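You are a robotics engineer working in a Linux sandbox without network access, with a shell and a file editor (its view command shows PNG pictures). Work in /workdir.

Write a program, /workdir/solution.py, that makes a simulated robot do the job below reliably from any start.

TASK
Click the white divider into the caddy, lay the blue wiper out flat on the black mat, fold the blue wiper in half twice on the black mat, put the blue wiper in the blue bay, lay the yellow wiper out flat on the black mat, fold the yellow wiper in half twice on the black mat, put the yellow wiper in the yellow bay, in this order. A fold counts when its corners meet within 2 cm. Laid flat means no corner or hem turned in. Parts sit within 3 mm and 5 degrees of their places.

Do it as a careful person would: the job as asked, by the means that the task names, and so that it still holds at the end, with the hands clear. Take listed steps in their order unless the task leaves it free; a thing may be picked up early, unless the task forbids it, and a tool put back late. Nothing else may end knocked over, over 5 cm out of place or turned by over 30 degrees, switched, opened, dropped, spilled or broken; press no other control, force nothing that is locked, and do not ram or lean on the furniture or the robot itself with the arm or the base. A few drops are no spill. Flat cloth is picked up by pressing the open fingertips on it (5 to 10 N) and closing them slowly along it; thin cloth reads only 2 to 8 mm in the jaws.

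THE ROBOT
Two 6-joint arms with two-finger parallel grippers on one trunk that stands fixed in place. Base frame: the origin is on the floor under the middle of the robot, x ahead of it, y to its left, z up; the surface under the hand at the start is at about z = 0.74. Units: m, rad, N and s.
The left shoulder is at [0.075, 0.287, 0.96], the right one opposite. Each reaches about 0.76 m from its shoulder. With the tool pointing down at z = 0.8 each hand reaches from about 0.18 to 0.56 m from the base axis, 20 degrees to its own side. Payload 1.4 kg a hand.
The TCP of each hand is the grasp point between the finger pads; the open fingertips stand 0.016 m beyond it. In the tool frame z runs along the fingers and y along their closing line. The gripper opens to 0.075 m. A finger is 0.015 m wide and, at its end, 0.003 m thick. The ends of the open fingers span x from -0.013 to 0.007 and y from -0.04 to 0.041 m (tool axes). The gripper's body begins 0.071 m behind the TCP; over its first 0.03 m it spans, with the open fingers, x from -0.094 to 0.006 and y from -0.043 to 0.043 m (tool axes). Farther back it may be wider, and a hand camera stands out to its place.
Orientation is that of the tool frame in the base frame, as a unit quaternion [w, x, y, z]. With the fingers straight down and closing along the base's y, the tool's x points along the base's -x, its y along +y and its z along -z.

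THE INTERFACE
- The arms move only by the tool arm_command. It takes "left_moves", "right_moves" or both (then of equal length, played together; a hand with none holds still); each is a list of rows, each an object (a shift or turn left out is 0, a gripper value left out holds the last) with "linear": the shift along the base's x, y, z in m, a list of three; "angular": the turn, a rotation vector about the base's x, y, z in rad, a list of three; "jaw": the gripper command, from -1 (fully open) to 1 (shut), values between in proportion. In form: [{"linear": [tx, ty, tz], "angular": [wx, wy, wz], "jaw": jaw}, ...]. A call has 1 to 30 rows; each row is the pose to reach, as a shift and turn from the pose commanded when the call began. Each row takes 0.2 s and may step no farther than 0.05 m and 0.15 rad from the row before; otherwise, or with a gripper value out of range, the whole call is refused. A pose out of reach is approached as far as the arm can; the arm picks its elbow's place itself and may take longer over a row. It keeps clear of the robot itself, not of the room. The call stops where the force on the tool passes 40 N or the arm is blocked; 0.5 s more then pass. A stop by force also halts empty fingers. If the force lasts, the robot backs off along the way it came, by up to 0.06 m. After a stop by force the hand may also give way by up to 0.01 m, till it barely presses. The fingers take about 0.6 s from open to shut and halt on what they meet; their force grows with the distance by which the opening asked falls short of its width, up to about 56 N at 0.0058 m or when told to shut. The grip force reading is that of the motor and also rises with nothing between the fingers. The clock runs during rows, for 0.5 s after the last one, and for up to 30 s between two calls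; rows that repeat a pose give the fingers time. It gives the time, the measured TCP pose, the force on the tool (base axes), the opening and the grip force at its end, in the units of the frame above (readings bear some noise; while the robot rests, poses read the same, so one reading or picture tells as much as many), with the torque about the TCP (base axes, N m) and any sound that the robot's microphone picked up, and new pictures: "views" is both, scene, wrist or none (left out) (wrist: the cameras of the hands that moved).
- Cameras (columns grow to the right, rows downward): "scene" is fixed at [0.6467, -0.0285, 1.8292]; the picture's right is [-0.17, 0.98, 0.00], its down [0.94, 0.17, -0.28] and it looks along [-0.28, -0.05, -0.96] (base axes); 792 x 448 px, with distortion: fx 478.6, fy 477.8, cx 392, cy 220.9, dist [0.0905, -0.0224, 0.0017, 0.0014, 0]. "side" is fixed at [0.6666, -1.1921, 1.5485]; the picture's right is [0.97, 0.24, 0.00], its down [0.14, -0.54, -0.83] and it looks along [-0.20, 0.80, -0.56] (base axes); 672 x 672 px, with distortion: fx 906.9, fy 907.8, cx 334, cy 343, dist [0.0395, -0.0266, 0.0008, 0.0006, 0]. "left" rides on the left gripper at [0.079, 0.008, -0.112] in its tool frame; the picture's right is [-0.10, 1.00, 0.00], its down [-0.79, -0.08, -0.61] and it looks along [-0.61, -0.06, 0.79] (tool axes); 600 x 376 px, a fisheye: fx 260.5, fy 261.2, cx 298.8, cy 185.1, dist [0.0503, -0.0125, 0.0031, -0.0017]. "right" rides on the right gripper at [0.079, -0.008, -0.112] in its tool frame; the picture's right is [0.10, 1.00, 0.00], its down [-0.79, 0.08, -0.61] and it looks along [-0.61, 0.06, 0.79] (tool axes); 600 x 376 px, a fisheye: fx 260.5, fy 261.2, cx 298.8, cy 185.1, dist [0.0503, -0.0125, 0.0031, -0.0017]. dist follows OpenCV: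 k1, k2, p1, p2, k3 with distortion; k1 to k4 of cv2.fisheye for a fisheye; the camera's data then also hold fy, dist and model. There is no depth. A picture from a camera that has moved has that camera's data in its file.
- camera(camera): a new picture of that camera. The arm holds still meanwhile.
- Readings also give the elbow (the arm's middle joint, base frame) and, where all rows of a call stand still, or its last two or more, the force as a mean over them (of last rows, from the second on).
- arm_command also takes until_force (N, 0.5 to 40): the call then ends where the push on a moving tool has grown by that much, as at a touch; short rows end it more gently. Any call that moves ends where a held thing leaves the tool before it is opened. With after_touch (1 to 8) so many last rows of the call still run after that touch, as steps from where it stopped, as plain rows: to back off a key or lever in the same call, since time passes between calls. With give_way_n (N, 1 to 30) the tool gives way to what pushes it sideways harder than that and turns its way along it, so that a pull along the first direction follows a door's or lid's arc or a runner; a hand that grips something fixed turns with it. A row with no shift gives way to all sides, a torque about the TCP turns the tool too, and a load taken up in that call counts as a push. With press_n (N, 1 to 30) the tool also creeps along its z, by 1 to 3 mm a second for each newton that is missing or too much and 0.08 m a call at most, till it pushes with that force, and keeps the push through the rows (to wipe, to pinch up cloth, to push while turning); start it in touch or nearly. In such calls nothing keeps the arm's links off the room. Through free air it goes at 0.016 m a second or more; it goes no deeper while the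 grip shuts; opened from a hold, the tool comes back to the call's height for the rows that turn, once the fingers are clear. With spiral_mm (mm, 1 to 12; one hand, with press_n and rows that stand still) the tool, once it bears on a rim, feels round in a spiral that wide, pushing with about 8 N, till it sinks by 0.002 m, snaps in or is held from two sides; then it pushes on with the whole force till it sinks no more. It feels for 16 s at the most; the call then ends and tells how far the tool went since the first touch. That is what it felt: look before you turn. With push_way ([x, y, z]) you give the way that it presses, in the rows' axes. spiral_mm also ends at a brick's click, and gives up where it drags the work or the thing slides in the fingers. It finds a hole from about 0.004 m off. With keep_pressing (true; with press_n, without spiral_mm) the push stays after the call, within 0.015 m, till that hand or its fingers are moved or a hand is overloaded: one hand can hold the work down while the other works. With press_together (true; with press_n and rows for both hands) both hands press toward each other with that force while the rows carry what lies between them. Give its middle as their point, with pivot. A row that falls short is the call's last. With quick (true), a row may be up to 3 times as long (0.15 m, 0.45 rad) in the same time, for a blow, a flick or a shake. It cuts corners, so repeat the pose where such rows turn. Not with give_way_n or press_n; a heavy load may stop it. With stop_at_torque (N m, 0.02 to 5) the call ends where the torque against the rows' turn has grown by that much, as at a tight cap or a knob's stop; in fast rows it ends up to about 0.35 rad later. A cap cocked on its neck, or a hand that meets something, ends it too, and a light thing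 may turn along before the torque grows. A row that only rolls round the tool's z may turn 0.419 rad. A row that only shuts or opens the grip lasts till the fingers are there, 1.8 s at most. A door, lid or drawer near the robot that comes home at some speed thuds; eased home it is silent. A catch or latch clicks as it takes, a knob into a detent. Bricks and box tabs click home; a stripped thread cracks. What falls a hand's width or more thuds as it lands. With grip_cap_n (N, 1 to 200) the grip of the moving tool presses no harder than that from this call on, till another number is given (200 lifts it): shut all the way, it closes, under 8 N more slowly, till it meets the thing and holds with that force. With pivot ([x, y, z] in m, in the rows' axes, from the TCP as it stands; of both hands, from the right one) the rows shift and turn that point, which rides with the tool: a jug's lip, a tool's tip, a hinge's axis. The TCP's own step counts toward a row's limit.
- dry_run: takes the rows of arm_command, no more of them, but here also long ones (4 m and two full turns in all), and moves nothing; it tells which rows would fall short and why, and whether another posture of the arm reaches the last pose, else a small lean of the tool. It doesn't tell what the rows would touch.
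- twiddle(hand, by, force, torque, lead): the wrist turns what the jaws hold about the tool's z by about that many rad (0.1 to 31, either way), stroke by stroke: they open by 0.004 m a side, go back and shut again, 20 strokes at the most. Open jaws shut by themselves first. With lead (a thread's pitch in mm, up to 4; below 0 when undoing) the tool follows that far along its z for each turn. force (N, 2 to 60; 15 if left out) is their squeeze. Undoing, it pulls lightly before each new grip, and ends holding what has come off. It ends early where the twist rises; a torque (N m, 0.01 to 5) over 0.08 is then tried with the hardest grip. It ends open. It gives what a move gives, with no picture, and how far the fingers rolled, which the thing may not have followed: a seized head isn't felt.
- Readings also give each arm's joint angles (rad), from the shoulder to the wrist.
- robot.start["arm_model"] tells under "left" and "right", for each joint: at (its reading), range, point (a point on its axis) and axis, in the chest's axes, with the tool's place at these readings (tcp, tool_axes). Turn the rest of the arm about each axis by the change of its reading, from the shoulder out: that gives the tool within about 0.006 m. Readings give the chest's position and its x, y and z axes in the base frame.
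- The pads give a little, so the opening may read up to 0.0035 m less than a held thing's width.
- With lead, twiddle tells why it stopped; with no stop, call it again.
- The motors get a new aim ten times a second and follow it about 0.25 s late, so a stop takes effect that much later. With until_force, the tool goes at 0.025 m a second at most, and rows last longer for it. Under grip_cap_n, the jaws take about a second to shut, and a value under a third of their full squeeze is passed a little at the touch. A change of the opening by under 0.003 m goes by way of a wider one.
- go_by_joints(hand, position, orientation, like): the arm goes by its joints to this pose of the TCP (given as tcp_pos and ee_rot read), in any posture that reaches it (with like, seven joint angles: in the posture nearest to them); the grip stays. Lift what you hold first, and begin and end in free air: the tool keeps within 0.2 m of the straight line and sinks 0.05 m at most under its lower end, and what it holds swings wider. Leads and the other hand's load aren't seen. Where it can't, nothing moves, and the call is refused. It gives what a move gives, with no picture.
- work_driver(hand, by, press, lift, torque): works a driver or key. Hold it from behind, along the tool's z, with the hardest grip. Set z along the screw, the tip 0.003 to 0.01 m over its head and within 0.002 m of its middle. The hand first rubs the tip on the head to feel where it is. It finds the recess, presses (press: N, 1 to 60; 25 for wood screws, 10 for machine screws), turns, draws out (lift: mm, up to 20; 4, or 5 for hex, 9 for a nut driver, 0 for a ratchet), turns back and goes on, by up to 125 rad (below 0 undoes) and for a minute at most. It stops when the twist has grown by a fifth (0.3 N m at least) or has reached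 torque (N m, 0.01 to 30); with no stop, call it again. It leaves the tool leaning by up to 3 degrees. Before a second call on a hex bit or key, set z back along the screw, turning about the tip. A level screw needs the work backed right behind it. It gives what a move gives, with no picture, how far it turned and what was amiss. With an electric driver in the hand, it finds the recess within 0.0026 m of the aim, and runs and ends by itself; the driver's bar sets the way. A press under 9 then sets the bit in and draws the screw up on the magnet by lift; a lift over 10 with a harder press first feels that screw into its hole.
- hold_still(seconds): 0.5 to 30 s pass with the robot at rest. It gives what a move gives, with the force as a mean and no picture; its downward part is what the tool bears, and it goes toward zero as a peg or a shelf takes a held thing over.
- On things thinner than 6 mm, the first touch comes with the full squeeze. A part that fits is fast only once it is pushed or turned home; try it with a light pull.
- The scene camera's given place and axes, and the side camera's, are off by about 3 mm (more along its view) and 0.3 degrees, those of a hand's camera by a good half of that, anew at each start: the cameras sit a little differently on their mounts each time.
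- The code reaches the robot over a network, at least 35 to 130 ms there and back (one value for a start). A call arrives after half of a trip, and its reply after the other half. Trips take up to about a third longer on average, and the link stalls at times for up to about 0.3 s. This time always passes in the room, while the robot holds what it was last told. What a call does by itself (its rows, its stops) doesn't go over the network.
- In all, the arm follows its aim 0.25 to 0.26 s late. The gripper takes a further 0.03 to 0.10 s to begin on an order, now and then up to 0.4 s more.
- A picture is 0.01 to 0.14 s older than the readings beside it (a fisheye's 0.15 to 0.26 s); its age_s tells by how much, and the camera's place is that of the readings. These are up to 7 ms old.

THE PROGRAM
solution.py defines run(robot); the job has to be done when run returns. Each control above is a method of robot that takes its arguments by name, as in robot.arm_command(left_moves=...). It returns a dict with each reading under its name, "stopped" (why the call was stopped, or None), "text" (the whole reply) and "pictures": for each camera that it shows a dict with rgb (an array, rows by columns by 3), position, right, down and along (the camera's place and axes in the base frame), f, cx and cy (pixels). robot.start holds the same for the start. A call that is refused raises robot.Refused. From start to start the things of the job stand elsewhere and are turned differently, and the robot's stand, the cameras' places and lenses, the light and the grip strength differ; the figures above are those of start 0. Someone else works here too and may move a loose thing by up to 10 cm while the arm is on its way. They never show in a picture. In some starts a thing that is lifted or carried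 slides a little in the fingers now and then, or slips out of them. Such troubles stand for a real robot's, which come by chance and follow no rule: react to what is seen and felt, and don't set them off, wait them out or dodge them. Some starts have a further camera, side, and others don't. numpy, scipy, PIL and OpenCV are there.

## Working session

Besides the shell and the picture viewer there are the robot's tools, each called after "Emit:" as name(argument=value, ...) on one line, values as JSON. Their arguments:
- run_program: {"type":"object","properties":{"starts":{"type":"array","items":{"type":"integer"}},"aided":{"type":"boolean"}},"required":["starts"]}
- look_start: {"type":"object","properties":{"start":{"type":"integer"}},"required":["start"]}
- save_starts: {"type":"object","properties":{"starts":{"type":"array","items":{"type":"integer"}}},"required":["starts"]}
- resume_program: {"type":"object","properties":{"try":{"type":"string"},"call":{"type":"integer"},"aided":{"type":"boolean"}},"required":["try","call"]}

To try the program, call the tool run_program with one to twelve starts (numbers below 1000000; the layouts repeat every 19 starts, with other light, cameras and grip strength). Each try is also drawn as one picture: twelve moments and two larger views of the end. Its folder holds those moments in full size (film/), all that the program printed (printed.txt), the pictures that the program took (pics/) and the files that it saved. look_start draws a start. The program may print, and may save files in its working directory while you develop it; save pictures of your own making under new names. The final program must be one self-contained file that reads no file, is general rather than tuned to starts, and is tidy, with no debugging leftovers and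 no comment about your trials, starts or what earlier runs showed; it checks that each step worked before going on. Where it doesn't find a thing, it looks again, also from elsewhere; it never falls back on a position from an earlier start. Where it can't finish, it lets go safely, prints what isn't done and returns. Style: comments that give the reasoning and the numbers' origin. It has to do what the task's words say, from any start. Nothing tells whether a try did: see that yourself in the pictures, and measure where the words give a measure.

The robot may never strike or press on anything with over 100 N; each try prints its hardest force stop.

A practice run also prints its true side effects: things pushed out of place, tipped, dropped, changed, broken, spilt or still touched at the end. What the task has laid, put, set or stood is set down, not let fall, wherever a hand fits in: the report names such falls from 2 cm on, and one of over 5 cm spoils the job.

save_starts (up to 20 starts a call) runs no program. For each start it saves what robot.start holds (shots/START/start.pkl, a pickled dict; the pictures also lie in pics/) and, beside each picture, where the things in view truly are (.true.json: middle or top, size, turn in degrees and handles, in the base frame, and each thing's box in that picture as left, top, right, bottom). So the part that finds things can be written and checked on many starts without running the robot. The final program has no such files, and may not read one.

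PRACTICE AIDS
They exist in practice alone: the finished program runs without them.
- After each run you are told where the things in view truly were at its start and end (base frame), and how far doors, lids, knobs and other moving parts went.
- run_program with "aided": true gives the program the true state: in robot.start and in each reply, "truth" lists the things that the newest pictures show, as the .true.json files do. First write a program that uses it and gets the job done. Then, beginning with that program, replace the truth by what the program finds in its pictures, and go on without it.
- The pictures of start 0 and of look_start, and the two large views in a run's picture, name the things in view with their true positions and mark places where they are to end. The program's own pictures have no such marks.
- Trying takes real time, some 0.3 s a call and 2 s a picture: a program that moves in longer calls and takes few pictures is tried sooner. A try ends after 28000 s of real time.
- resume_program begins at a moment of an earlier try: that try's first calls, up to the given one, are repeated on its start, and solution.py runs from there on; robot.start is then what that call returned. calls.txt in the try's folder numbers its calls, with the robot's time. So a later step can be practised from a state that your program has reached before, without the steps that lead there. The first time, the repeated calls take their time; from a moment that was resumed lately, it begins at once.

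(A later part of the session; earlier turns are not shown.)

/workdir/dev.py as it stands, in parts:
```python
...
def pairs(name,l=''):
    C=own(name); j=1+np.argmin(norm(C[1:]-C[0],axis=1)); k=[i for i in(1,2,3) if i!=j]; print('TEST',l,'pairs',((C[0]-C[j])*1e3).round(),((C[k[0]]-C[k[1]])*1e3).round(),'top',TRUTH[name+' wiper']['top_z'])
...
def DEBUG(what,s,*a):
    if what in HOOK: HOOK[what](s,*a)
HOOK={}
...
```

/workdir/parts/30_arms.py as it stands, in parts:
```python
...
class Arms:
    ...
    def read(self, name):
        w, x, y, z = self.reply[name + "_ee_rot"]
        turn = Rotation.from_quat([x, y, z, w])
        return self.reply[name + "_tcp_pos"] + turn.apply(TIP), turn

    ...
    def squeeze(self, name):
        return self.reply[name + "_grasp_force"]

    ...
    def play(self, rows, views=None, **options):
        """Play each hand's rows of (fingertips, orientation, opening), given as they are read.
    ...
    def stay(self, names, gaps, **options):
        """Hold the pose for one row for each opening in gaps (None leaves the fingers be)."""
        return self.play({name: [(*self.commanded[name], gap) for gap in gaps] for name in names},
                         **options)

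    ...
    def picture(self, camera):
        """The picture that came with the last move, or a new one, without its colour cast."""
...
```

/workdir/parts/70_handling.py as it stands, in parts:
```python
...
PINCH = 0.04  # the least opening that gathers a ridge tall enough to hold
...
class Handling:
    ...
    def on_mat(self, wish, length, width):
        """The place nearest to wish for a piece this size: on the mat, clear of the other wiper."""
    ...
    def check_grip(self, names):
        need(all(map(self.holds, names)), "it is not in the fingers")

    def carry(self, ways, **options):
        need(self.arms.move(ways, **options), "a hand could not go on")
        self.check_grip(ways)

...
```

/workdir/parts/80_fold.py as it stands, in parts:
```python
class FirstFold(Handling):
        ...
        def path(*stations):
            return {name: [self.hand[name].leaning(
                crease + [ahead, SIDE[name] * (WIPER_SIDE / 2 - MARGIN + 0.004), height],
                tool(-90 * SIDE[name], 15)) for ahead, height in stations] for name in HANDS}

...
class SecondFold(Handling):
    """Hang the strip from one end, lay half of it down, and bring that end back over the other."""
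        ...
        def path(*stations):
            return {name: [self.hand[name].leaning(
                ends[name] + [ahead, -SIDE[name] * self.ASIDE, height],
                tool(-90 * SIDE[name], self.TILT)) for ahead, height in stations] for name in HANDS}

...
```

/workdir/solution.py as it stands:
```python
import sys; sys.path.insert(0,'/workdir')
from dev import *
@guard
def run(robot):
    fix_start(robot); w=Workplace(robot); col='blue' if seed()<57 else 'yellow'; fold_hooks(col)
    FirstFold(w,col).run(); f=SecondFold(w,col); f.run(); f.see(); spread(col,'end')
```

```bash
cd /workdir && cat parts/70_handling.py parts/80_fold.py; cat lg
```

```text
# ----------------------------------------------------------------------------------------------
# Handling cloth with the fingertips.
# ----------------------------------------------------------------------------------------------

PINCH = 0.04  # the least opening that gathers a ridge tall enough to hold
MARGIN = 0.016  # nearer to a hem, a closing finger slides off it
HOVER = 0.07  # from here a hand's camera sees both the cloth and enough landmarks
BITE = 0.028  # of a hem, this much makes a loop that holds, yet springs flat when let go


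def lean(turn, way, angle):
    """The orientation with the wrist swung toward the heading way."""
    return Rotation.from_rotvec(toward(way + 90) * np.radians(angle)) * turn


class Scoop:
    """A grip on an edge: one finger pins the cloth, the other sweeps the edge up against it."""

    def __init__(self, pin, out, yaw, tilt, bite=BITE):
        self.pin, self.out, self.yaw, self.tilt = pin, out, yaw, tilt
        self.gap = bite + 0.012
        self.shut = pin, tool(yaw, tilt)

    def pose(self, misses):
        """Rolled by 2 degrees, the sweeping finger stands a ply lower than the other. A miss
        means that it rode over the edge, or else that the other did not pin: try both ways."""
        return (self.pin + toward(self.out) * self.gap / 2,
                lean(self.shut[1], self.out, (2, 4, 0.5)[misses % 3]))


class Handling:
    """The moves from which a wiper's steps are made."""

    def __init__(self, work, colour):
        self.work, self.arms, self.bench, self.colour = work, work.arms, work.bench, colour
        self.hand = work.arms.hand
        self.outline = self.other = self.doubted = None
        self.misses = dict.fromkeys(HANDS, 0)

    def see(self):
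        for cam in self.work.viewpoints("left"):
            self.outline = Outline.find(cam, self.bench, self.colour)
            self.other = Outline.find(cam, self.bench, "yellow") if self.colour == "blue" else None
            if self.outline:
                return self.outline
        raise Trouble("it is nowhere to be seen")

    def on_mat(self, wish, length, width):
        """The place nearest to wish for a piece this size: on the mat, clear of the other wiper."""
        places = TopView.grid(wish - 0.25, wish + 0.25, MAT_Z, 0.005).reshape(-1, 3)
        corners = places[:, None] + rectangle(np.zeros(3), length, width, 0)
        lack = np.maximum(0.02 - depth_inside(self.bench.mat_outline, corners).min(1), 0)
        if self.other:
            clear = np.abs(self.other.points[::4, :2] - places[:, None, :2]) - (length / 2, width / 2)
            lack += 0.5 * np.maximum(0.04 - clear.max(-1).min(-1), 0)
        return places[np.argmin(norm(places - wish, axis=1) + 6 * lack)]

    def lies_on_mat(self, quad):
        return depth_inside(self.bench.mat_outline, quad.corners).min() > 0.002

    def surface(self, point):
        return at(point, self.bench.ground(point) + PLY / 2)

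    def still_there(self, cam, point):
        """Whether a hand's camera shows the cloth round a point as the outline has it."""
        view = TopView(cam, point - 0.04, point + 0.04, self.outline.view.z, 0.001)
        expected = sample(self.outline.mask.astype(np.float32), self.outline.view.cell(view.points))
        found = cloth_mask(view, self.colour)
        missing, extra = (morph(wrong & view.seen, cv2.MORPH_OPEN, 3).sum() / (view.seen.sum() + 1)
                          for wrong in (~found & (expected > 0.5), found & (expected < 0.5)))
        print("TEST still", round(missing, 2), round(extra, 2))
        # Seen aslant, a heap also covers ground behind it. If the next overview shows the wiper
        # where it was, the alarm is not believed again.
        unmoved = self.doubted is not None and norm(self.doubted - self.outline.middle) < 0.004
        if unmoved or (missing < 0.1 and extra < 0.2):
            return True
        self.doubted = self.outline.middle
        return False

    def touch(self, poses, gap, force):
        """Set the open fingertips on the cloth and press."""
        arms = self.arms
        over = {name: self.hand[name].leaning(tip + HOVER * UP, turn)
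                for name, (tip, turn) in poses.items()}
        need(arms.travel(over, gap=gap, views="wrist"), "a hand could not get there")
        for name, (tip, _) in poses.items():
            need(self.still_there(arms.look(name), tip), "it has been moved")
        down = {name: [self.hand[name].leaning(tip + height * UP, turn) for height in (0.015, 0.002)]
                for name, (tip, turn) in poses.items()}
        need(arms.move(down, speed=0.06), "a hand was blocked")
        arms.stay(poses, [None] * 4, press_n=force)

    def pinch(self, poses):
        self.touch(poses, PINCH, 7)
        self.arms.stay(poses, [PINCH * 2 / 3, PINCH / 3, 0, 0], press_n=7)
        self.check_grip(poses)

    def scoop(self, grips, hold=0.0, force=8):
        arms, rows = self.arms, {}
        self.touch({name: grip.pose(self.misses[name]) for name, grip in grips.items()},
                   {name: grip.gap for name, grip in grips.items()}, force)
        DEBUG("pressed", self, grips)
        for name, grip in grips.items():
            tip, turn = arms.commanded[name]
            rows[name] = [(tip - toward(grip.out) * 0.45 * (grip.gap - gap), turn, gap)
                          for gap in (*np.linspace(grip.gap, hold, 6)[1:], hold)]
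        arms.play(rows, press_n=force)
        DEBUG("scooped", self, grips)
        self.misses.update({name: (self.misses[name] + 1) * (not self.holds(name)) for name in grips})
        self.check_grip(grips)

    def holds(self, name):
        """Shut on a ridge of cloth the jaws read 2 mm, and under 0.5 mm on nothing."""
        return self.arms.gap(name) > 0.0008 and self.arms.squeeze(name) > 1.5

    def check_grip(self, names):
        need(all(map(self.holds, names)), "it is not in the fingers")

    def carry(self, ways, **options):
        need(self.arms.move(ways, **options), "a hand could not go on")
        self.check_grip(ways)

    def let_go(self, names, gap=0.05):
        self.arms.stay(names, [gap / 2, gap, gap])
        self.arms.rise(names, 0.05)

    def put_down(self):
        """Lower whatever a hand still holds to the bench, and free the hands."""
        arms = self.arms
        poses = {name: arms.where(name) for name in HANDS}
        busy = [name for name in HANDS if norm(poses[name][0] - PARKED[name][0]) > 0.05]
        holding = [name for name in busy if arms.gap(name) < 0.02
                   and poses[name][0][2] > TABLE_Z + 0.03]
        if holding:
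            shift = self.bench.mat[0] - 0.07 - np.mean([poses[name][0][0] for name in holding])
            arms.move({name: self.hand[name].leaning(at(poses[name][0] + [shift, 0, 0], MAT_Z + 0.015),
                                                     tool(yaw_and_tilt(poses[name][1])[0], 15))
                       for name in holding}, speed=0.1)
        if busy:
            arms.stay(busy, [0.02, 0.05, 0.05])
            arms.rise(busy, HOVER)

    def slide(self, paths, turn=0.0, gap=0.01):
        """Press lightly and push the cloth along: it clings to the pads more than to the mat."""
        ways = {}
        for name, path in paths.items():
            yaws = self.hand[name].bearing(np.mean(path, 0)) + np.linspace(-turn, turn, len(path)) / 2
            ways[name] = [self.hand[name].pose(self.surface(place), yaw, 10)
                          for place, yaw in zip(path, yaws)]
        self.touch({name: way[0] for name, way in ways.items()}, gap, 3)
        sunk = {name: (self.arms.where(name)[0] - way[0][0]) * UP for name, way in ways.items()}
        self.arms.move({name: [(tip + sunk[name], turn) for tip, turn in way[1:]]
                        for name, way in ways.items()}, speed=0.05, press_n=3, rest=1)
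        self.arms.rise(paths, HOVER)

    def turn(self, middle, goal, spots, angle):
        """Slide the whole wiper round by angle and its middle to goal, with a hand on each spot."""
        self.slide({name: [mix(middle, goal, share) + spun(spot - middle, share * angle)
                           for share in np.linspace(0, 1, 7)] for name, spot in zip(HANDS, spots)},
                   angle, gap=0.03)


class FirstFold(Handling):
    """Lift the flat wiper by the middles of its side hems: its halves then hang equally long."""

    def run(self):
        quad = Quad(self.see())
        middles = {"left": quad.corners[2:].mean(0), "right": quad.corners[:2].mean(0)}
        across = heading(middles["left"] - middles["right"])
        self.pinch({name: self.hand[name].pose(
            self.surface(middles[name] - SIDE[name] * MARGIN * toward(across)),
            across - 90 - 90 * SIDE[name], 15) for name in HANDS})
        drop = (WIPER_SIDE - PINCH) / 2
        crease = self.on_mat(SecondFold.STRIP - [0.02, 0, 0], WIPER_SIDE / 2, WIPER_SIDE)
        crease[0] -= WIPER_SIDE / 4 - PINCH / 2

        def path(*stations):
            return {name: [self.hand[name].leaning(
                crease + [ahead, SIDE[name] * (WIPER_SIDE / 2 - MARGIN + 0.004), height],
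                tool(-90 * SIDE[name], 15)) for ahead, height in stations] for name in HANDS}

        self.arms.rise(HANDS, 0.06, speed=0.08)
        self.carry(path((drop + 0.02, drop + 0.025)), speed=0.08, rest=4)
        self.carry(path((drop, drop - 0.008), (0.02, 0.014), (0, 0.007)), speed=0.07)
        self.let_go(HANDS, 0.035)


class SecondFold(Handling):
    """Hang the strip from one end, lay half of it down, and bring that end back over the other."""

    # Where both hands, facing each other, clear the trunk at the strip's near end.
    STRIP = np.array([0.49, -0.04, MAT_Z])
    ASIDE = 0.02  # from the strip's side to the middle of the fingertips
    TILT = 27  # so that the two grippers' bodies clear each other

    def run(self):
        self.fold(self.line_up())

    def line_up(self):
        """Turn the strip clockwise to lie straight ahead, with its open side on the right."""
        place = self.on_mat(self.STRIP, WIPER_SIDE / 2, WIPER_SIDE / 2 + 0.04)
        for _ in range(4):
            quad = Quad(self.see())
            angle = quad.angle + 90 * (quad.sides[1] > quad.sides[0])
            print("TEST strip", (quad.sides * 1e3).round(), (quad.bluntness * 1e3).round(), round(quad.waviness * 1e3), round(angle), quad.middle - place)
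            DEBUG("strip", self)
            if abs(angle) < 12 and norm(quad.middle - place) < 0.018:
                return quad
            self.turn(quad.middle, place, [quad.middle + s * toward(angle) for s in (0.08, -0.1)],
                      -angle)
        raise Trouble("the strip cannot be turned")

    def fold(self, quad):
        corners = {"left": quad.corners[3], "right": quad.corners[0]}
        grips = {name: Scoop(self.surface(corner + spun([BITE, -SIDE[name] * self.ASIDE, 0],
                                                        quad.angle)) + PLY * UP,
                             quad.angle + 180, quad.angle - 90 * SIDE[name], self.TILT)
                 for name, corner in corners.items()}
        self.scoop(grips, force=10)
        DEBUG("held", self)
        drop, end = WIPER_SIDE - BITE, np.array([0.37, quad.middle[1], MAT_Z])
        ends = {name: end + [0, SIDE[name] * quad.sides[3] / 2, 0] for name in HANDS}

        def path(*stations):
            return {name: [self.hand[name].leaning(
                ends[name] + [ahead, -SIDE[name] * self.ASIDE, height],
                tool(-90 * SIDE[name], self.TILT)) for ahead, height in stations] for name in HANDS}

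        self.carry(path((0.01, 0.03), (0.05, drop - 0.04), (0, drop + 0.03), (-0.03, drop + 0.02)),
                   speed=0.1, rest=5)
        DEBUG("hung", self)
        self.carry(path((0.02, drop - 0.015), (0.165, drop - 0.145)), speed=0.07, views="wrist")
        for stations in ([(0.11, 0.075), (0.06, 0.045)], [(BITE, 0.025)]):
            for name in HANDS:
                ends[name] = self.free_corner(name, ends[name])
            DEBUG("half", self)
            self.carry(path(*stations), speed=0.06, views="wrist")
        DEBUG("down", self)
        self.let_go(HANDS)

    def free_corner(self, name, guess):
        """The corner of the lying end on a hand's side, as that hand's camera shows it."""
        cam = self.arms.look(name)
        view = TopView(cam, guess - (0.07, 0.05, 0), guess + 0.05, MAT_Z + PLY, 0.001)
        # Whatever is in the air lies beyond the fingertips, and so shows beyond them.
        mask = cloth_mask(view, self.colour) & (view.points[..., 0] < cam["hand"][0][0] - 0.02)
        points = view.points[morph(mask, cv2.MORPH_OPEN, 2)]
        need(len(points) > 100, "the lying end is not in view")
        end = points[points[:, 0] < points[:, 0].min() + 0.025]
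        side = (end[:, 1] * SIDE[name]).max() * SIDE[name]
        corner = np.array([end[abs(end[:, 1] - side) < 0.025, 0].min(), side, MAT_Z])
        print("TEST free", name, corner, ((corner - guess) * 1e3).round())
        DEBUG("free", self, cam, name)
        return corner


#!/bin/bash
# lg run [height] [regex] [lines]: sheet + short log
cd /workdir; date +%T; python3 sn.py 1950 ${2:-260} "runs/$1*/s*.png"
for d in runs/$1*; do echo "== ${d#runs/} $(tail -1 $d/calls.txt | cut -d' ' -f1-3)"; grep -E "${3:-TRUTH|>>|Trouble|Error|TEST|line }" $d/log.txt | grep -v 'TEST still' | sed 's/^TEST //; s/^ *//' | cut -c1-${W:-170}; done | head -${4:-60}
```

```bash
cd /workdir && sed -n 1,140p dev.py; grep -n "^def \|^class " dev.py | sed -n 18,60p; grep -n -A22 "def fold_hooks" dev.py
```

```text
"""Development layer: loads the parts, logs to log.txt, keeps the truth."""
import glob, time, os, re, builtins, pickle, traceback
for _f in sorted(glob.glob('/workdir/parts/*.py')): exec(compile(open(_f).read(),_f,'exec'))
A=np.array
np.set_printoptions(suppress=True,linewidth=200,precision=4)
_log=None
def print(*a):
    global _log
    if _log is None: _log=open('log.txt','w')
    builtins.print(*a,file=_log,flush=True)
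TRUTH={}
class Spy:
    def __init__(s,robot): s.r=robot; s.start=robot.start; s.Refused=robot.Refused; s.n=0; s.t=robot.start.get('t',0); s.keep(robot.start)
    def keep(s,r):
        for x in r.get('truth',[]): TRUTH[x['name']]=x
    def __getattr__(s,name):
        def f(**kw):
            t0=time.time(); r=getattr(s.r,name)(**kw); s.n+=1; s.keep(r)
            if name=='arm_command':
                who='/'.join(x.name for x in traceback.extract_stack()[:-1] if x.name not in('play','g','<module>','_run_code','_run_module_as_main','run','move'))[-26:]
                o=''
                for h in HANDS:
                    if h+'_moves' in kw: o+=' | %s %s F%s gap %.1f g%.0f'%(h[0],r[h+'_tcp_pos'],r.get(h+'_mean force',r[h+'_force']),r[h+'_finger_gap']*1e3,r[h+'_grasp_force'])
                print('#%d %s t%.0f(+%.1f)'%(s.n,who,r['t'],r['t']-s.t)+o); s.t=r['t']
                for l in r['text'].split('\n'):
                    if not l.startswith(('t:','left_','right_','chest','left joints','right joints','stops so far')): print('      >>',l[:170])
            return r
        return f
_learn=Hand.learn
def learn(s,tip,turn,e,sp):
    g=s.error(tip,turn); _learn(s,tip,turn,e,sp); n=s.error(tip,turn)
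    print('   look',s.name[0],np.degrees(n[:3]).round(1),(n[3:]*1e3).round(1),'change',np.degrees(n[:3]-g[:3]).round(1),((n-g)[3:]*1e3).round(1),'sd %.1f'%(np.sqrt(np.diag(sp)[3:].max())*1e3))
Hand.learn=learn
def guard(f):
    def g(robot):
        try: f(Spy(robot))
        except Exception: print(traceback.format_exc()); builtins.print('EXC')
    return g
def seed(): return int(re.search(r'start(\d+)',os.getcwd()).group(1))
def own(name): return A(TRUTH[name+' wiper']['own_corners'])
def show(n):
    t=TRUTH.get(n+' wiper')
    if t: print('   TRUTH',n,t['own_corners'],t['lies_open'],t['top_z'])
_n=[0]
def save(im,label=''):
    im=np.ascontiguousarray(np.clip(im,0,255).astype(np.uint8)); cv2.putText(im,label,(4,im.shape[0]-6),0,0.45,(255,255,255),1)
    _n[0]+=1; cv2.imwrite('s%03d.png'%_n[0],im[:,:,::-1]); print('SNAP',_n[0],label)
def snap(c,name,label='',mid=None,r=(0.27,0.3),res=0.0016):
    m=A(TRUTH['black mat']['top'] if mid is None else mid)
    v=TopView(c,m[:2]-r,m[:2]+r,0.744,res); im=np.clip(v.rgb,0,255).astype(np.uint8)
    for i,p in enumerate(own(name)):
        q=tuple(np.round(v.cell(p)).astype(int)); cv2.circle(im,q,2,(255,0,0),-1); cv2.putText(im,str(i),q,0,0.45,(255,255,255),1)
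    save(im,label); show(name)
def tipview(c,label=''): save(cv2.resize(c['rgb'][60:240,190:410],None,fx=1.5,fy=1.5,interpolation=cv2.INTER_CUBIC),label)
def true_arms(robot):
    if 'arm_model' not in robot.start: robot.start['arm_model']=pickle.load(open('/workdir/shots/%d/start.pkl'%(seed()%19),'rb'))['arm_model']
    a=Arms(robot)
    if 'black mat' not in TRUTH: a.picture('scene')
    m=A(TRUTH['black mat']['top']); k=at(TRUTH['wiper caddy']['centre'],0.744)
    a.landmarks=lambda eye:np.vstack([edge_points(rectangle(m,.43,.4,0),False,0,0.008),edge_points(rectangle(m+[.107,-.024,-.003],.714,1.192,0),True,0,0.015)]+[edge_points(rectangle(k+[s*.095,0,0],.151,.152,0),True,1,0.005) for s in(1,-1)])
    return a,m
def d_park(a,names=HANDS):
    a.move({n:(A([0.18,0.53*SIDE[n],0.93]),tool(45*SIDE[n])) for n in names},speed=0.2,views='scene'); a.settle(names); return a.picture('scene')
def d_mask(f,name):
    v=(f[...,2]-f[...,0])/(f[...,2]+f[...,0]+20); return v>0.25 if name=='blue' else v<-0.38
def d_inward(c,name,p,r=0.03):
    v=TopView(c,p[:2]-r,p[:2]+r,p[2],0.001); d=v.points[d_mask(v.rgb,name)]-p; return heading(d[norm(d,axis=1)<r].mean(0))
def d_spot(p,diag,yaw,gap,m=0.01):
    y=toward(yaw+90); return A(p)+sum(e*(m+gap/2*abs(y@e)) for e in(toward(diag+45),toward(diag-45)))
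def d_yaw(a,h,pts,cands):
    def cost(y):
        c=0
        for p,turn in pts:
            t=a.hand[h].least_tilt(p,y+turn); c+=1000 if t is None else t+0.1*abs(wrap(y+turn-a.hand[h].bearing(p)))
        return c
    return min(cands,key=cost)
def d_line(a,h,p,q,y0,y1,n=5,t0=0,t1=0): return [a.hand[h].pose(mix(p,q,k/n),mix(y0,y1,k/n),mix(t0,t1,k/n)) for k in range(1,n+1)]
def d_pinch(a,G,gap,F=7,n=3,pics=False,hover=0.07):
    """G: hand -> (tip on the surface, yaw[, tilt])"""
    P={h:a.hand[h].pose(*g) for h,g in G.items()}
    a.move({h:a.hand[h].pose(p+hover*UP,*yaw_and_tilt(R)) for h,(p,R) in P.items()},gap=gap,rest=1,views='wrist'); a.settle(P); [a.look(h) for h in P]
    a.move({h:[(p+.015*UP,R),(p+.002*UP,R)] for h,(p,R) in P.items()},speed=0.06)
    a.stay(P,[None]*5,press_n=F,views='wrist' if pics else None)
    if pics: [tipview(a.picture(h),'press %d'%(gap*1e3)) for h in P]
    a.stay(P,list(np.linspace(gap,0,n+1)[1:]),press_n=F,views='wrist' if pics else None)
    if pics: [tipview(a.picture(h),'shut %.1f'%(a.gap(h)*1e3)) for h in P]
def must(ok):
    if not ok: raise Trouble('short')
def d_down(a,P,gap,F,hover=0.07):
    must(a.move({h:a.hand[h].pose(p+hover*UP,*yaw_and_tilt(R)) for h,(p,R) in P.items()},gap=gap,rest=1,views='wrist')); a.settle(P); [a.look(h) for h in P]
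    for h in P: P[h]=a.hand[h].pose(P[h][0],*yaw_and_tilt(P[h][1]))
    must(a.move({h:[(p+.015*UP,R),(p+.002*UP,R)] for h,(p,R) in P.items()},speed=0.06))
    a.stay(P,[None]*4,press_n=F)
def d_slide(a,G,F=3,gap=0.01):
    """G: hand -> (point, yaw, shift)"""
    P={h:a.hand[h].pose(at(g[0],0.744),g[1]) for h,g in G.items()}
    d_down(a,P,gap,F)
    a.move({h:(a.where(h)[0]+G[h][2],a.where(h)[1]) for h in G},speed=0.04,press_n=F); a.rise(G,0.07)
def d_shut(a,names,gap,F=7,shift=None,n=4):
    if shift is None: a.stay(names,[gap/2,0,0],press_n=F)
    else: a.play({h:[(a.commanded[h][0]+shift[h]*min(k/n,1),a.commanded[h][1],gap*max(1-k/n,0)) for k in range(1,n+3)] for h in names},press_n=F)
def d_fold1(a,name,yaw0,gap,mg=0.014,tilt=36,H=0.8,zend=0.008,over=0.0):
    C=own(name); C=C[np.argsort([heading(p-C.mean(0)) for p in C])] # near-right, far-right, far-left, near-left
    u=unit(at(C[1]+C[2]-C[0]-C[3],0)); v=np.cross(UP,u); mid=at(C.mean(0),0.744); P={}; sh={}; inner={}
    for h,i in(('left',2),('right',1)):
        s=SIDE[h]; yaw=heading(u)-yaw0*s; p=at(d_spot(C[i],heading(-u-s*v),yaw,gap,mg),0.744); P[h]=a.hand[h].pose(p,yaw)
        y=toward(yaw+90); y=y*np.sign(y@(-u-1.01*s*v)); sh[h]=y*gap/2; inner[h]=p+sh[h]
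    d_down(a,P,gap,7); d_shut(a,HANDS,gap,shift={h:sh[h]*0.6 for h in HANDS}); print('TEST gaps',a.gap('left'),a.gap('right'))
    W={h:[] for h in HANDS}
    for h in HANDS:
        d=(inner[h]-mid)@u; base=inner[h]-d*u+SIDE[h]*v*0.006; y,t=yaw_and_tilt(P[h][1])
        for k in range(1,9):
            th=np.pi*k/8; W[h].append(a.hand[h].pose(base+u*(d*np.cos(th)-over*k/8)+UP*(H*d*np.sin(th)+zend*k/8),y,mix(t,tilt,k/8)))
    must(a.move({h:W[h][:4] for h in W},speed=0.1,views='wrist')); [save(a.picture(h)['rgb'][:260,100:500]) for h in HANDS]
    must(a.move({h:W[h][4:] for h in W},speed=0.1,rest=1,views='both')); [tipview(a.picture(h)) for h in HANDS]; sideview(a,name)
    return u,v,{h:W[h][-1] for h in W}
def sideview(a,name,r=130):
    c=a.picture('side'); u,v=project(c,own(name).mean(0)).astype(int); save(cv2.resize(c['rgb'][max(v-r,0):v+r//2,max(u-r,0):u+r],None,fx=1.5,fy=1.5)); show(name)
def d_frame(name):
    C=own(name); C=C[np.argsort([heading(p-C.mean(0)) for p in C])]
    u=unit(at(C[1]+C[2]-C[0]-C[3],0)); return C,u,np.cross(UP,u),at(C.mean(0),0.744)
def d_laydown(a,E,way,L,name,pics=True,clear=0.02,drag=0.02,zend=0.004):
    """E: hand -> end pose on the surface"""
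    def seq(*ws): return {h:[a.hand[h].pose(p-way*s+UP*z,*yaw_and_tilt(R)) for s,z in ws] for h,(p,R) in E.items()}
    must(a.move(seq((L+drag,L+clear)),speed=0.08,rest=4,views='wrist' if pics else None))
    if pics: [save(a.picture(h)['rgb'][:260,150:450]) for h in E]; sideview(a,name)
    must(a.move(seq((L+drag-0.02,L-0.01),(drag,0.012),(0,zend)),speed=0.07,views='wrist' if pics else None))
    if pics: [save(a.picture(h)['rgb'][:260,100:500]) for h in E]; show(name)
def spread(name,l=''):
    C=own(name); print('TEST',l,'spread %.0f'%(max(norm((p-q)[:2]) for p in C for q in C)*1e3),((C-C[0])*1e3).round().astype(int).tolist(),'top',TRUTH[name+' wiper']['top_z'])
def d_fold2(a,name,back=0.07,gap=0.07,F=8,hold=0.008,way=-1,zend=0.006,h='right',tilt=0,roll=0,drag=0.02):
    C=own(name); C=C[np.argsort(C[:,1])]; r,l=C[:2].mean(0),C[2:].mean(0); v=unit(at(l-r,0)); u=np.cross(v,UP); C=own(name)
    sg=np.sign(((l+r)/2-A(TRUTH[name+' wiper']['centre']))@u)
    p=at((l+r)/2-sg*u*back,0.746); P={h:a.hand[h].pose(p,heading(u),tilt)}
    d_down(a,P,gap,F); a.stay(P,[gap*2/3,gap/3,hold,hold],press_n=F,views='wrist'); save(a.picture(h)['rgb'][:260,150:450],'%g %g %.1f'%(back,F,a.gap(h)*1e3))
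    print('TEST',back,gap,F,'gap',a.gap(h),a.reply[h+'_grasp_force'],'moved',((own(name)-C)@v*1e3).round())
    L=0.1425-gap/2+0.005; a.rise(P,L+0.025,speed=0.08)
    e=p+way*v*0.05; d_laydown(a,{h:(e,P[h][1])},way*v,L,name,clear=0.025,zend=zend,drag=drag); spread(name,'laid')
    return e,u,v,P[h][1]
def d_strip(name):
78:def d_pinch(a,G,gap,F=7,n=3,pics=False,hover=0.07):
87:def must(ok):
89:def d_down(a,P,gap,F,hover=0.07):
94:def d_slide(a,G,F=3,gap=0.01):
99:def d_shut(a,names,gap,F=7,shift=None,n=4):
102:def d_fold1(a,name,yaw0,gap,mg=0.014,tilt=36,H=0.8,zend=0.008,over=0.0):
117:def sideview(a,name,r=130):
119:def d_frame(name):
122:def d_laydown(a,E,way,L,name,pics=True,clear=0.02,drag=0.02,zend=0.004):
129:def spread(name,l=''):
131:def d_fold2(a,name,back=0.07,gap=0.07,F=8,hold=0.008,way=-1,zend=0.006,h='right',tilt=0,roll=0,drag=0.02):
140:def d_strip(name):
145:def pairs(name,l=''):
147:def d_turn(a,name,to,ang,F=3):
154:def d_fold2b(a,name,gap=0.05,hold=0.007,F=8,mg=0.014,tilt=26,way=-1,taut=0.004,zend=0.006,drag=0.02):
164:def d_lay2(a,E,way,L,roll=0,drag=0.02,zend=0.006,clear=0.03,zdrag=0.014):
169:def d_foldE(a,name,gap=0.04,hold=0.004,F=12,mg=0.016,me=0.014,tilt=22,taut=0.002,roll=0,x0=0.36):
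185:def runno(): return int(re.search(r'(\d+)_start',os.getcwd()).group(1))
186:def d_foldA(a,name,gap=0.072,hold=0.004,holdc=0.003,F=12,mg=0.024,tilt=28,taut=0.0,off=0.0,sg=1,n=3,x0=0.41,free=True):
200:def d_plough(a,h,pin,out,gap,F=14,roll=2,hold=0.002,n=5,share=0.9,yaw=None,more=0,tilt=0):
210:def lean(R,to,deg): return Rotation.from_rotvec(np.cross(UP,toward(to))*np.radians(deg))*R  # the wrist goes toward the heading
211:def d_held(a,h,name,l=''):
213:def d_foldC(a,name,lw=180,bite=0.024,out=0.014,mg=0.015,xfree=0.53,zrel=0.018,tl=45,t2=(30,18),flip=0,hold=0.002,over=0.012,F=14):
229:def tdiv(l=''):
231:def fix_start(robot):
233:def keep(c,label):
235:def sideat(a,p,r=110,k=1.5,l=''):
237:def d_tow(a,name,bay,pin,yaw,zc=0.812,tilt=0):
249:def DEBUG(what,s,*a):
253:def see(s):
269:def _pressed(s,G): _pp.update({h:s.arms.picture(h) for h in G})
270:def _scooped(s,G):
276:def ov(s): LAST[0]=_ov(s); return LAST[0]
279:def sides(col,l=''):
282:def fold_hooks(col):
282:def fold_hooks(col):
283-    def both(s,l,w=70,r=(60,240)): save(np.hstack([s.arms.picture(h)['rgb'][r[0]:r[1],300-w:300+w]*1.3 for h in HANDS]),l)
284-    def held(s): print('TEST held',[(s.arms.gap(h),s.arms.squeeze(h)) for h in HANDS]); both(s,'held',50)
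285-    def hung(s): both(s,'hung',50,(20,300)); print('TEST hung',[s.arms.gap(h) for h in HANDS]); pairs(col,'hung')
286-    def free(s,c,h):
287-        if h=='right': save(c['rgb'][60:340,230:540]*1.3,'free')
288-    HOOK.update(held=held,hung=hung,free=free,strip=lambda s:pairs(col,'strip'),half=lambda s:print('TEST half',(own(col)+s.bench.mat-TRUTH['black mat']['top']).round(3).tolist()),down=lambda s:(both(s,'down'),spread(col,'down')))
```

Emit:
resume_program(try="013_start2", call=46, aided=true)

```text
start 2: the program ran to its end; ended at 239 s after 36 calls; force stops 0; side effects: none; picture: runs/077_start2/film.png
truly, at the start (base frame, m): white divider middle [0.424, -0.333, 0.771], turned 2.0 degrees; blue wiper middle [0.321, 0.248, 0.762], its own corners [[0.276, 0.338, 0.741], [0.282, 0.236, 0.741], [0.331, 0.142, 0.741], [0.39, 0.315, 0.743]], 30% lying open; black mat top [0.47, -0.09, 0.743], turned -90.0 degrees; blue bay top [0.356, -0.46, 0.744], turned -90.0 degrees; yellow wiper middle [0.576, 0.195, 0.758], its own corners [[0.566, 0.26, 0.741], [0.625, 0.181, 0.741], [0.621, 0.081, 0.744], [0.458, 0.233, 0.741]], 33% lying open; yellow bay top [0.544, -0.46, 0.744], turned -90.0 degrees; wiper caddy middle [0.45, -0.46, 0.758], turned -90.0 degrees
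truly, at the end (base frame, m): white divider middle [0.424, -0.333, 0.771], turned 2.0 degrees; blue wiper middle [0.423, -0.007, 0.756], its own corners [[0.371, -0.037, 0.744], [0.449, -0.006, 0.756], [0.368, -0.091, 0.748], [0.367, -0.111, 0.746]], 29% lying open; black mat top [0.47, -0.09, 0.743], turned -90.0 degrees; blue bay top [0.356, -0.46, 0.744], turned -90.0 degrees; yellow wiper middle [0.576, 0.195, 0.758], its own corners [[0.566, 0.26, 0.741], [0.625, 0.181, 0.741], [0.621, 0.081, 0.744], [0.458, 0.233, 0.741]], 33% lying open; yellow bay top [0.544, -0.46, 0.744], turned -90.0 degrees; wiper caddy middle [0.45, -0.46, 0.758], turned -90.0 degrees; folded blue t-shirt middle [0.452, 0.801, 0.769], turned -89.0 degrees
```

```bash
cd /workdir && ./lg 077 260
```

```text
16:47:25
== 077_start2 82 239.0 s
TRUTH blue [[0.271, 0.027, 0.745], [0.271, -0.26, 0.744], [0.554, -0.26, 0.749], [0.557, 0.019, 0.744]] 1.0 0.751
TRUTH blue [[0.528, 0.035, 0.744], [0.516, -0.253, 0.744], [0.534, -0.253, 0.748], [0.542, 0.029, 0.744]] 0.5 0.769
strip [126. 288. 136. 288.] [17. 13. 19. 13.] 8 90 [-0.019  -0.0689  0.0025]
strip pairs [-14.   6.   0.] [-18.   0.  -4.] top 0.769
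TRUTH blue [[0.637, -0.091, 0.744], [0.353, -0.097, 0.744], [0.354, -0.115, 0.75], [0.632, -0.105, 0.744]] 0.5 0.768
strip [284. 137. 284. 144.] [11. 19. 15. 14.] 3 2 [0.0008 0.0016 0.0025]
strip pairs [ 5. 14.  0.] [-1. 18. -6.] top 0.768
held [(0.0027, 46.6), (0.0088, 8.7)]
hung [0.0025, 0.0022]
hung pairs [15. 76. -9.] [-57. 146. -78.] top 1.028
free left [0.339  0.0566 0.743 ] [-31.  23.   0.]
free right [ 0.36   -0.1054  0.743 ] [-10.   5.   0.]
half [[0.371, -0.036, 0.744], [0.444, 0.014, 0.814], [0.537, -0.112, 0.843], [0.362, -0.107, 0.746]]
free left [0.343  0.0566 0.743 ] [4. 0. 0.]
free right [ 0.365  -0.1064  0.743 ] [ 5. -1.  0.]
half [[0.371, -0.036, 0.744], [0.458, -0.006, 0.759], [0.424, -0.1, 0.779], [0.367, -0.109, 0.746]]
down spread 130 [[0, 0, 0], [73, 32, 9], [27, -64, 15], [-4, -73, 2]] top 0.791
TRUTH blue [[0.371, -0.037, 0.744], [0.449, -0.006, 0.756], [0.368, -0.091, 0.748], [0.367, -0.111, 0.746]] 0.29 0.788
end spread 133 [[0, 0, 0], [78, 31, 12], [-3, -54, 4], [-4, -74, 2]] top 0.788
```

View /workdir/tmp/a.png

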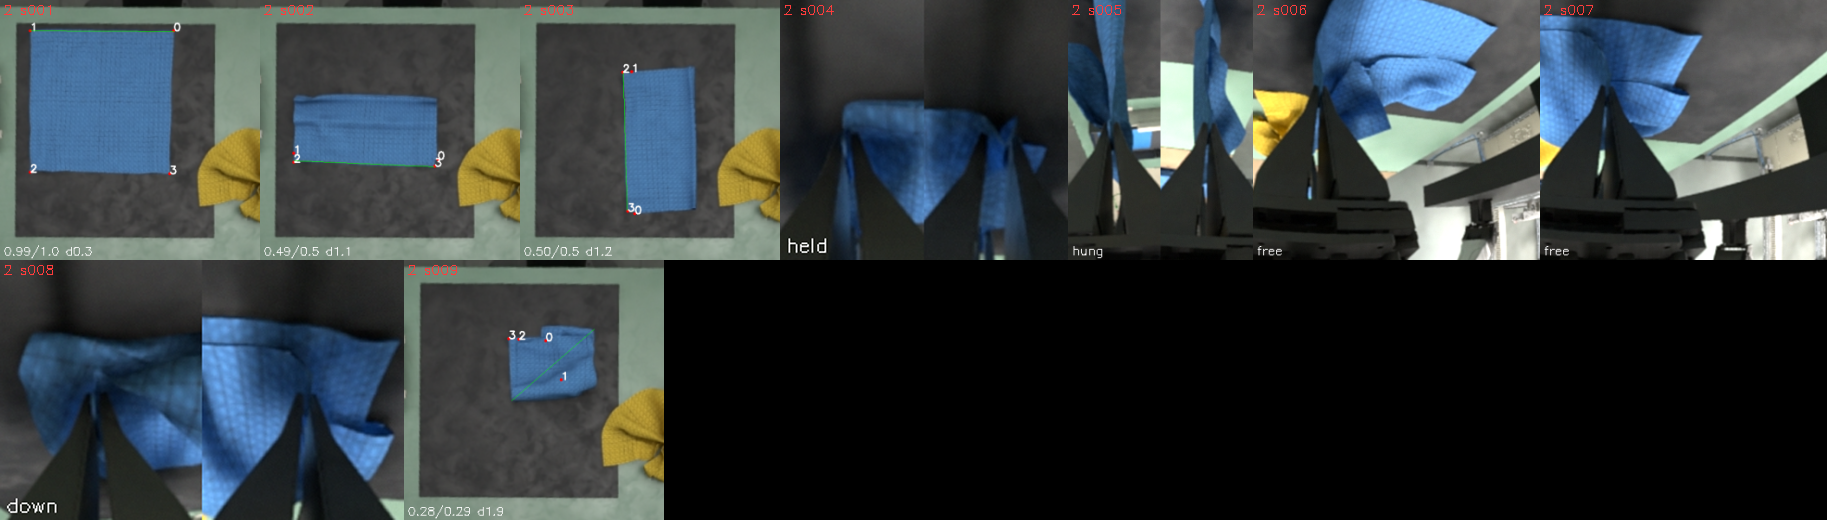

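```bash
cd /workdir && ls runs/020_start2 | head -20; cat runs/020_start2/solution.py 2>/dev/null | head -30; grep -E "TRUTH|TEST" runs/020_start2/log.txt | head -12; sed -n 1,22p runs/077_start2/log.txt | cut -c1-220; sed -n 145,147p dev.py; sed -n 229,281p dev.py
```

```text
calls.txt
film
film.png
log.txt
pics
printed.txt
s001.png
s002.png
s003.png
s004.png
s005.png
s006.png
s007.png
s008.png
s009.png
solution.py
import sys; sys.path.insert(0,'/workdir')
from dev import *
@guard
def run(robot):
    a,m=true_arms(robot); name='blue'
    c=a.picture('scene'); gap=0.04
    C,u,v,mid=d_frame(name)
    P={h:a.hand[h].pose(mid+SIDE[h]*v*(0.1425-0.015),heading(u)-90*SIDE[h],15) for h in HANDS}
    def see(l): save(np.hstack([a.picture(h)['rgb'][5:215,245:355]*1.5 for h in HANDS]),l); print('TEST',l,a.gap('left'),a.gap('right'),a.reply['left_grasp_force'],a.reply['right_grasp_force'],own(name)[[0,3,1,2],2])
    d_down(a,P,gap,7); a.stay(HANDS,[0.025],press_n=7,views='wrist'); see('25'); a.stay(HANDS,[0.012],press_n=7,views='wrist'); see('12')
    a.stay(HANDS,[0.003,0.003],press_n=7,views='wrist'); see('3')
    a.rise(HANDS,0.155,speed=0.08,rest=3,views='wrist'); see('up')
    def go(dy,dz=0,t=15): return {h:a.hand[h].pose(p+UP*(0.155+dz)+SIDE[h]*v*dy,heading(u)-90*SIDE[h],t) for h,(p,R) in P.items()}
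    a.move(go(-0.012),rest=3,views='wrist'); see('slack')
    a.move(go(0.006),rest=3,views='wrist'); see('taut')
    a.move(go(0),rest=3,views='wrist'); see('back')
    a.play({h:[(a.commanded[h][0]+UP*z,a.commanded[h][1],None) for z in(0.08,0,0.08,0,0,0,0,0)] for h in HANDS},quick=True,views='wrist'); see('shake')
    d_laydown(a,{h:(p-u*0.06,R) for h,(p,R) in P.items()},-u,0.125,name,pics=False)
    a.stay(HANDS,[0.035]); a.rise(HANDS,0.07,speed=0.08); snap(d_park(a),name)
TEST 25 0.0251 0.0245 1.6 1.1 [0.745 0.744 0.744 0.747]
TEST 12 0.0118 0.0121 1.0 2.1 [0.745 0.744 0.744 0.746]
TEST 3 0.0029 0.003 6.5 4.4 [0.744 0.744 0.744 0.747]
TEST up 0.0028 0.003 5.9 3.9 [0.763 0.762 0.768 0.764]
TEST slack 0.0028 0.003 5.7 3.7 [0.771 0.769 0.769 0.765]
TEST taut 0.0028 0.003 5.6 3.0 [0.765 0.766 0.769 0.766]
TEST back 0.0028 0.003 5.9 3.9 [0.767 0.766 0.769 0.766]
TEST shake 0.0028 0.003 5.9 3.4 [0.837 0.837 0.85  0.846]
   TRUTH blue [[0.491, 0.021, 0.744], [0.484, -0.261, 0.744], [0.486, -0.265, 0.749], [0.493, 0.017, 0.745]] 0.5 0.753
#1 overview/park/travel/glide t136(+2.4) | l [0.1067, 0.5667, 0.944] F[-0.62, -1.16, -0.15] gap 59.7 g0 | r [0.1086, -0.5669, 0.9463] F[-0.3, 0.07, -0.1] gap 9.7 g0
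SNAP 1 0.99/1.0 d0.3
   TRUTH blue [[0.271, 0.027, 0.745], [0.271, -0.26, 0.744], [0.554, -0.26, 0.749], [0.557, 0.019, 0.744]] 1.0 0.751
#4 pinch/touch/travel/glide t150(+14.0) | l [0.4147, 0.0157, 0.8332] F[-2.23, 1.68, -0.27] gap 39.9 g0 | r [0.4103, -0.2486, 0.8296] F[-2.31, -0.06, 0.26] gap 39.7 g0
   look l [-2.9 -0.6 -2.5] [-1.4 -1.5 -0.1] change [-2.9 -0.6 -2.5] [-1.4 -1.5 -0.1] sd 1.3
TEST still 0.0 0.0
   look r [ 0.2 -4.8  3.5] [3.8 7.2 4. ] change [ 0.2 -4.8  3.5] [3.8 7.2 4. ] sd 1.4
TEST still 0.0 0.0
#5 pinch/touch/glide t152(+2.3) | l [0.4136, 0.0161, 0.7617] F[-0.1, 0.3, 5.4] gap 39.9 g0 | r [0.4066, -0.2562, 0.7578] F[0.6, -0.3, 15.8] gap 39.7 g0
#6 pinch/touch/stay t153(+1.4) | l [0.4133, 0.0159, 0.7616] F[0.79, -0.77, 7.48] gap 39.8 g0 | r [0.4067, -0.2562, 0.7581] F[0.54, 0.35, 10.59] gap 39.7 g0
#7 pinch/stay t160(+7.0) | l [0.4151, 0.0153, 0.761] F[0.32, -0.15, 8.83] gap 2.3 g55 | r [0.4069, -0.2562, 0.7585] F[0.21, 0.44, 8.97] gap 5.2 g6
#8 rise/glide t162(+1.6) | l [0.4132, 0.0168, 0.8152] F[-1.6, 0.5, -1.5] gap 2.3 g55 | r [0.4087, -0.2576, 0.8153] F[0.0, 0.9, -1.9] gap 2.2 g55
#9 carry/glide t166(+3.6) | l [0.555, 0.0334, 0.9028] F[-2.04, 0.11, -0.56] gap 2.3 g55 | r [0.5521, -0.2497, 0.8964] F[-0.4, 0.92, 0.69] gap 2.2 g55
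#10 carry/glide t169(+3.8) | l [0.4225, 0.0314, 0.7654] F[2.0, -2.4, 0.5] gap 2.3 g55 | r [0.4217, -0.2463, 0.7597] F[3.0, 0.6, 4.3] gap 2.2 g55
#11 let_go/stay t170(+1.2) | l [0.42, 0.0333, 0.7655] F[1.5, -0.92, -0.72] gap 34.5 g0 | r [0.4213, -0.2472, 0.7597] F[1.2, 0.32, 3.24] gap 34.6 g0
#12 let_go/rise/glide t172(+1.0) | l [0.4205, 0.033, 0.8139] F[-0.1, 0.3, -1.4] gap 34.5 g0 | r [0.422, -0.2468, 0.8086] F[-0.5, 0.1, -1.0] gap 34.7 g0
#13 overview/park/travel/glide t178(+6.4) | l [0.1067, 0.5625, 0.9531] F[-0.1, 0.5, 0.16] gap 34.5 g0 | r [0.1093, -0.5619, 0.9485] F[-0.74, 2.33, -0.76] gap 34.7 g0
SNAP 2 0.49/0.5 d1.1
   TRUTH blue [[0.528, 0.035, 0.744], [0.516, -0.253, 0.744], [0.534, -0.253, 0.748], [0.542, 0.029, 0.744]] 0.5 0.769
TEST strip [126. 288. 136. 288.] [17. 13. 19. 13.] 8 90 [-0.019  -0.0689  0.0025]
TEST strip pairs [-14.   6.   0.] [-18.   0.  -4.] top 0.769
#14 n/slide/touch/travel/glide t184(+6.3) | l [0.4659, -0.0298, 0.829] F[-3.53, 2.77, 0.11] gap 29.7 g0 | r [0.4646, -0.2224, 0.8241] F[-2.53, -0.03, 0.1] gap 29.9 g0
def pairs(name,l=''):
    C=own(name); j=1+np.argmin(norm(C[1:]-C[0],axis=1)); k=[i for i in(1,2,3) if i!=j]; print('TEST',l,'pairs',((C[0]-C[j])*1e3).round(),((C[k[0]]-C[k[1]])*1e3).round(),'top',TRUTH[name+' wiper']['top_z'])
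def d_turn(a,name,to,ang,F=3):
def tdiv(l=''):
    D=TRUTH['white divider']; K=TRUTH['wiper caddy']; print('TEST',l,'div-caddy',((A(D['centre'])-K['centre'])*1e3).round(),D['yaw'],D['tilt'],D['foot_top_z'],'caddy',K['centre'],K['yaw'])
def fix_start(robot):
    if 'arm_model' not in robot.start: robot.start['arm_model']=pickle.load(open('/workdir/shots/%d/start.pkl'%(seed()%19),'rb'))['arm_model']
def keep(c,label):
    _n[0]+=1; pickle.dump((dict(c,rgb=np.clip(c['rgb'],0,255).astype(np.uint8)),dict(TRUTH)),open('k%03d_%s.pkl'%(_n[0],label),'wb'))
def sideat(a,p,r=110,k=1.5,l=''):
    c=a.picture('side'); u,v=project(c,p).astype(int); save(cv2.resize(c['rgb'][max(v-r,0):v+r*3//4,max(u-r,0):u+r],None,fx=k,fy=k),l)
def d_tow(a,name,bay,pin,yaw,zc=0.812,tilt=0):
    h='right'; W=[(at(pin,0.76),tool(yaw,tilt))]; tail=pin-toward(yaw-90)*0.08; p=pin.copy(); stage=at(bay,0)+[0,0.17,0]
    while p[1]>bay[1]+0.13:
        p=p+unit([np.clip((bay[0]-p[0])*12,-1,1),-1,0])*0.02; d=unit(at(p-tail,0)); tail=p-d*0.08
        W.append((at(p,np.interp(p[1]-bay[1],[0.13,0.2],[zc,0.76])),tool(wrap(heading(d)+90),tilt)))
    for k in range(2):
        if a.move({h:W},speed=0.07,views='wrist'): break
    spread(name,'at wall'); sideat(a,p)
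    R=tool(0,tilt); a.move({h:(at(bay,zc)+[0,0.03,0],R)},speed=0.06,views='wrist'); a.look(h); spread(name,'over'); sideat(a,bay+[0,0.05,0])
    a.move({h:[(at(bay,0.78)+[0,-0.03,0],R),(at(bay,0.757)+[0,-0.055,0],R)]},speed=0.05,views='wrist'); spread(name,'down'); sideat(a,bay)
    a.play({h:[(a.commanded[h][0],a.commanded[h][1],g) for g in(0.02,0.03,0.04,0.04)]}); spread(name,'open')
    a.rise([h],0.08,speed=0.06,views='wrist'); spread(name,'free'); save(a.picture(h)['rgb'][:260,100:500]); sideat(a,bay); show(name)
def DEBUG(what,s,*a):
    if what in HOOK: HOOK[what](s,*a)
HOOK={}
_see=Handling.see
def see(s):
    o=_see(s); m=s.bench.mat+[0,0.15*(o.middle[1]>s.bench.mat[1]+0.2),0]; v=TopView(LAST[0],m-[.26,.23,0],m+[.26,.29,0],o.view.z,.001); im=np.clip(v.rgb,0,255).astype(np.uint8); I=lambda p:tuple(np.round(v.cell(p)).astype(int))
    if s.colour+' wiper' in TRUTH:
        e=s.bench.mat-TRUTH['black mat']['top']
        for i,p in enumerate(own(s.colour)+e): cv2.circle(im,I(p),3,(255,0,0),-1); cv2.putText(im,str(i),I(p),0,0.7,(255,255,255),2)
    H=o.hems()
    if H: cv2.line(im,I(H[0][1].tip),I(H[0][2].tip),(0,255,0),1)
    x,y=I(s.bench.mat+[0,0.15*(o.middle[1]>s.bench.mat[1]+0.2),0]); t=TRUTH.get(s.colour+' wiper',{})
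    save(cv2.resize(im,(300,300),interpolation=cv2.INTER_AREA),'%.2f/%s d%.1f'%(o.share,t.get('lies_open'),H[0][0] if H else 99)); show(s.colour)
    pickle.dump((o.points,o.share,dict(TRUTH),s.colour,s.bench.mat),open('o%03d.pkl'%_n[0],'wb'))
    return o
Handling.see=see
HSKEW=lambda: 0 if seed()%4<2 else 90
SKEW=lambda first: 0 if seed()%4<2 else (45 if first else -45)

_pp={}
def _pressed(s,G): _pp.update({h:s.arms.picture(h) for h in G})
def _scooped(s,G):
    for h in G:
        if s.arms.gap(h)<0.0008 or s.arms.squeeze(h)<1.5: save(np.hstack([c['rgb'][70:230,230:370] for c in(_pp[h],s.arms.picture(h))]),'%s %d %d'%(h,G[h].yaw,G[h].tilt))
HOOK.update(pressed=_pressed,scooped=_scooped)

LAST=[None]; _ov=Workplace.overview
def ov(s): LAST[0]=_ov(s); return LAST[0]
Workplace.overview=ov

def sides(col,l=''):
    C=own(col); print('TEST',l,'sides',(norm((C-np.roll(C,-1,0))[:,:2],axis=1)*1e3).round(),'diag',(norm((C[:2]-C[2:])[:,:2],axis=1)*1e3).round(),'z',((C[:,2]-.744)*1e3).round(),C.mean(0)[:2].round(3),TRUTH[col+' wiper']['lies_open'],TRUTH[col+' wiper']['top_z'])
```

```bash
cd /workdir && python3 - <<'E'
import re
p='parts/80_fold.py'; s=open(p).read()
s=s.replace("drop = (WIPER_SIDE - PINCH) / 2\n        crease = self.on_mat(SecondFold.STRIP - [0.02, 0, 0], WIPER_SIDE / 2, WIPER_SIDE)\n        crease[0] -= WIPER_SIDE / 4 - PINCH / 2","drop = WIPER_SIDE / 2 - 0.01\n        crease = self.on_mat(SecondFold.STRIP - [0.06, 0, 0], WIPER_SIDE / 2, WIPER_SIDE)\n        crease[0] -= WIPER_SIDE / 4 - 0.01")
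s=s.replace("""        self.carry(path((drop + 0.02, drop + 0.025)), speed=0.08, rest=4)
        self.carry(path((drop, drop - 0.008), (0.02, 0.014), (0, 0.007)), speed=0.07)
""","""        self.carry(path((drop + 0.07, drop + 0.02)), speed=0.08, rest=4)
        DEBUG("hung1", self)
        self.carry(path((drop + 0.035, drop - 0.015), (drop - 0.03, drop - 0.04), (0.01, 0.014),
                        (0, 0.007)), speed=0.07)
""")
s=s.replace("ASIDE = 0.02 ","ASIDE = 0.024 ")
open(p,'w').write(s)
p='parts/70_handling.py'; s=open(p).read()
s=s.replace("""press_n=7)
        self.check_grip(poses)
""","""press_n=7)
        self.tighten(poses)
        self.check_grip(poses)
""")
s=s.replace("""        arms.play(rows, press_n=force)
""","""        arms.play(rows, press_n=force)
        self.tighten(grips)
""")
s=s.replace("""    def holds(self, name):""","""    def tighten(self, names):
        \"\"\"Fingers that rub on the mat are slow: give them time to reach their full squeeze.\"\"\"
        for _ in range(3):
            if min(map(self.arms.squeeze, names)) < 25:
                self.arms.stay(names, [None] * 3)

    def holds(self, name):""")
open(p,'w').write(s)
p='dev.py'; s=open(p).read()
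s=s.replace("    HOOK.update(held=held,","    HOOK.update(hung1=lambda s:(s.arms.picture('right'),pairs(col,'hung1')),held=held,")
open(p,'w').write(s)
E
grep -n "scoop" runs/077_start2/log.txt | cut -c1-200; grep -h "gap 0\.[0-5] " runs/068*/log.txt | sed 's/.*gap 0\./gap 0./' | cut -c1-14 | sort | uniq -c | sort -rn | head -8
```

```text
36:#20 d/scoop/touch/travel/glide t208(+6.6) | l [0.3534, 0.0202, 0.8284] F[1.53, -1.16, -0.29] gap 39.7 g0 | r [0.3601, -0.1121, 0.8246] F[2.03, 0.78, -0.65] gap 39.8 g0
41:#21 fold/scoop/touch/glide t210(+2.1) | l [0.3544, 0.0206, 0.7614] F[-0.5, 1.0, 0.8] gap 39.7 g0 | r [0.3587, -0.1126, 0.7561] F[-1.6, -0.9, 3.9] gap 39.8 g0
42:#22 fold/scoop/touch/stay t211(+1.4) | l [0.3538, 0.0196, 0.7576] F[-2.61, 3.08, 11.15] gap 39.5 g0 | r [0.3587, -0.1126, 0.7556] F[-2.67, -2.32, 10.52] gap 39.8 g0
43:#25 fold/scoop t213(+2.0) | l [0.3705, 0.0166, 0.7582] F[-3.5, 2.4, 11.6] gap 2.7 g47 | r [0.3715, -0.1104, 0.7558] F[-5.0, -3.7, 13.3] gap 8.8 g9
      2 gap 0.1 g6
      1 gap 0.0 g2
      1 gap 0.0 g1 | r
      1 gap 0.0 g0
```

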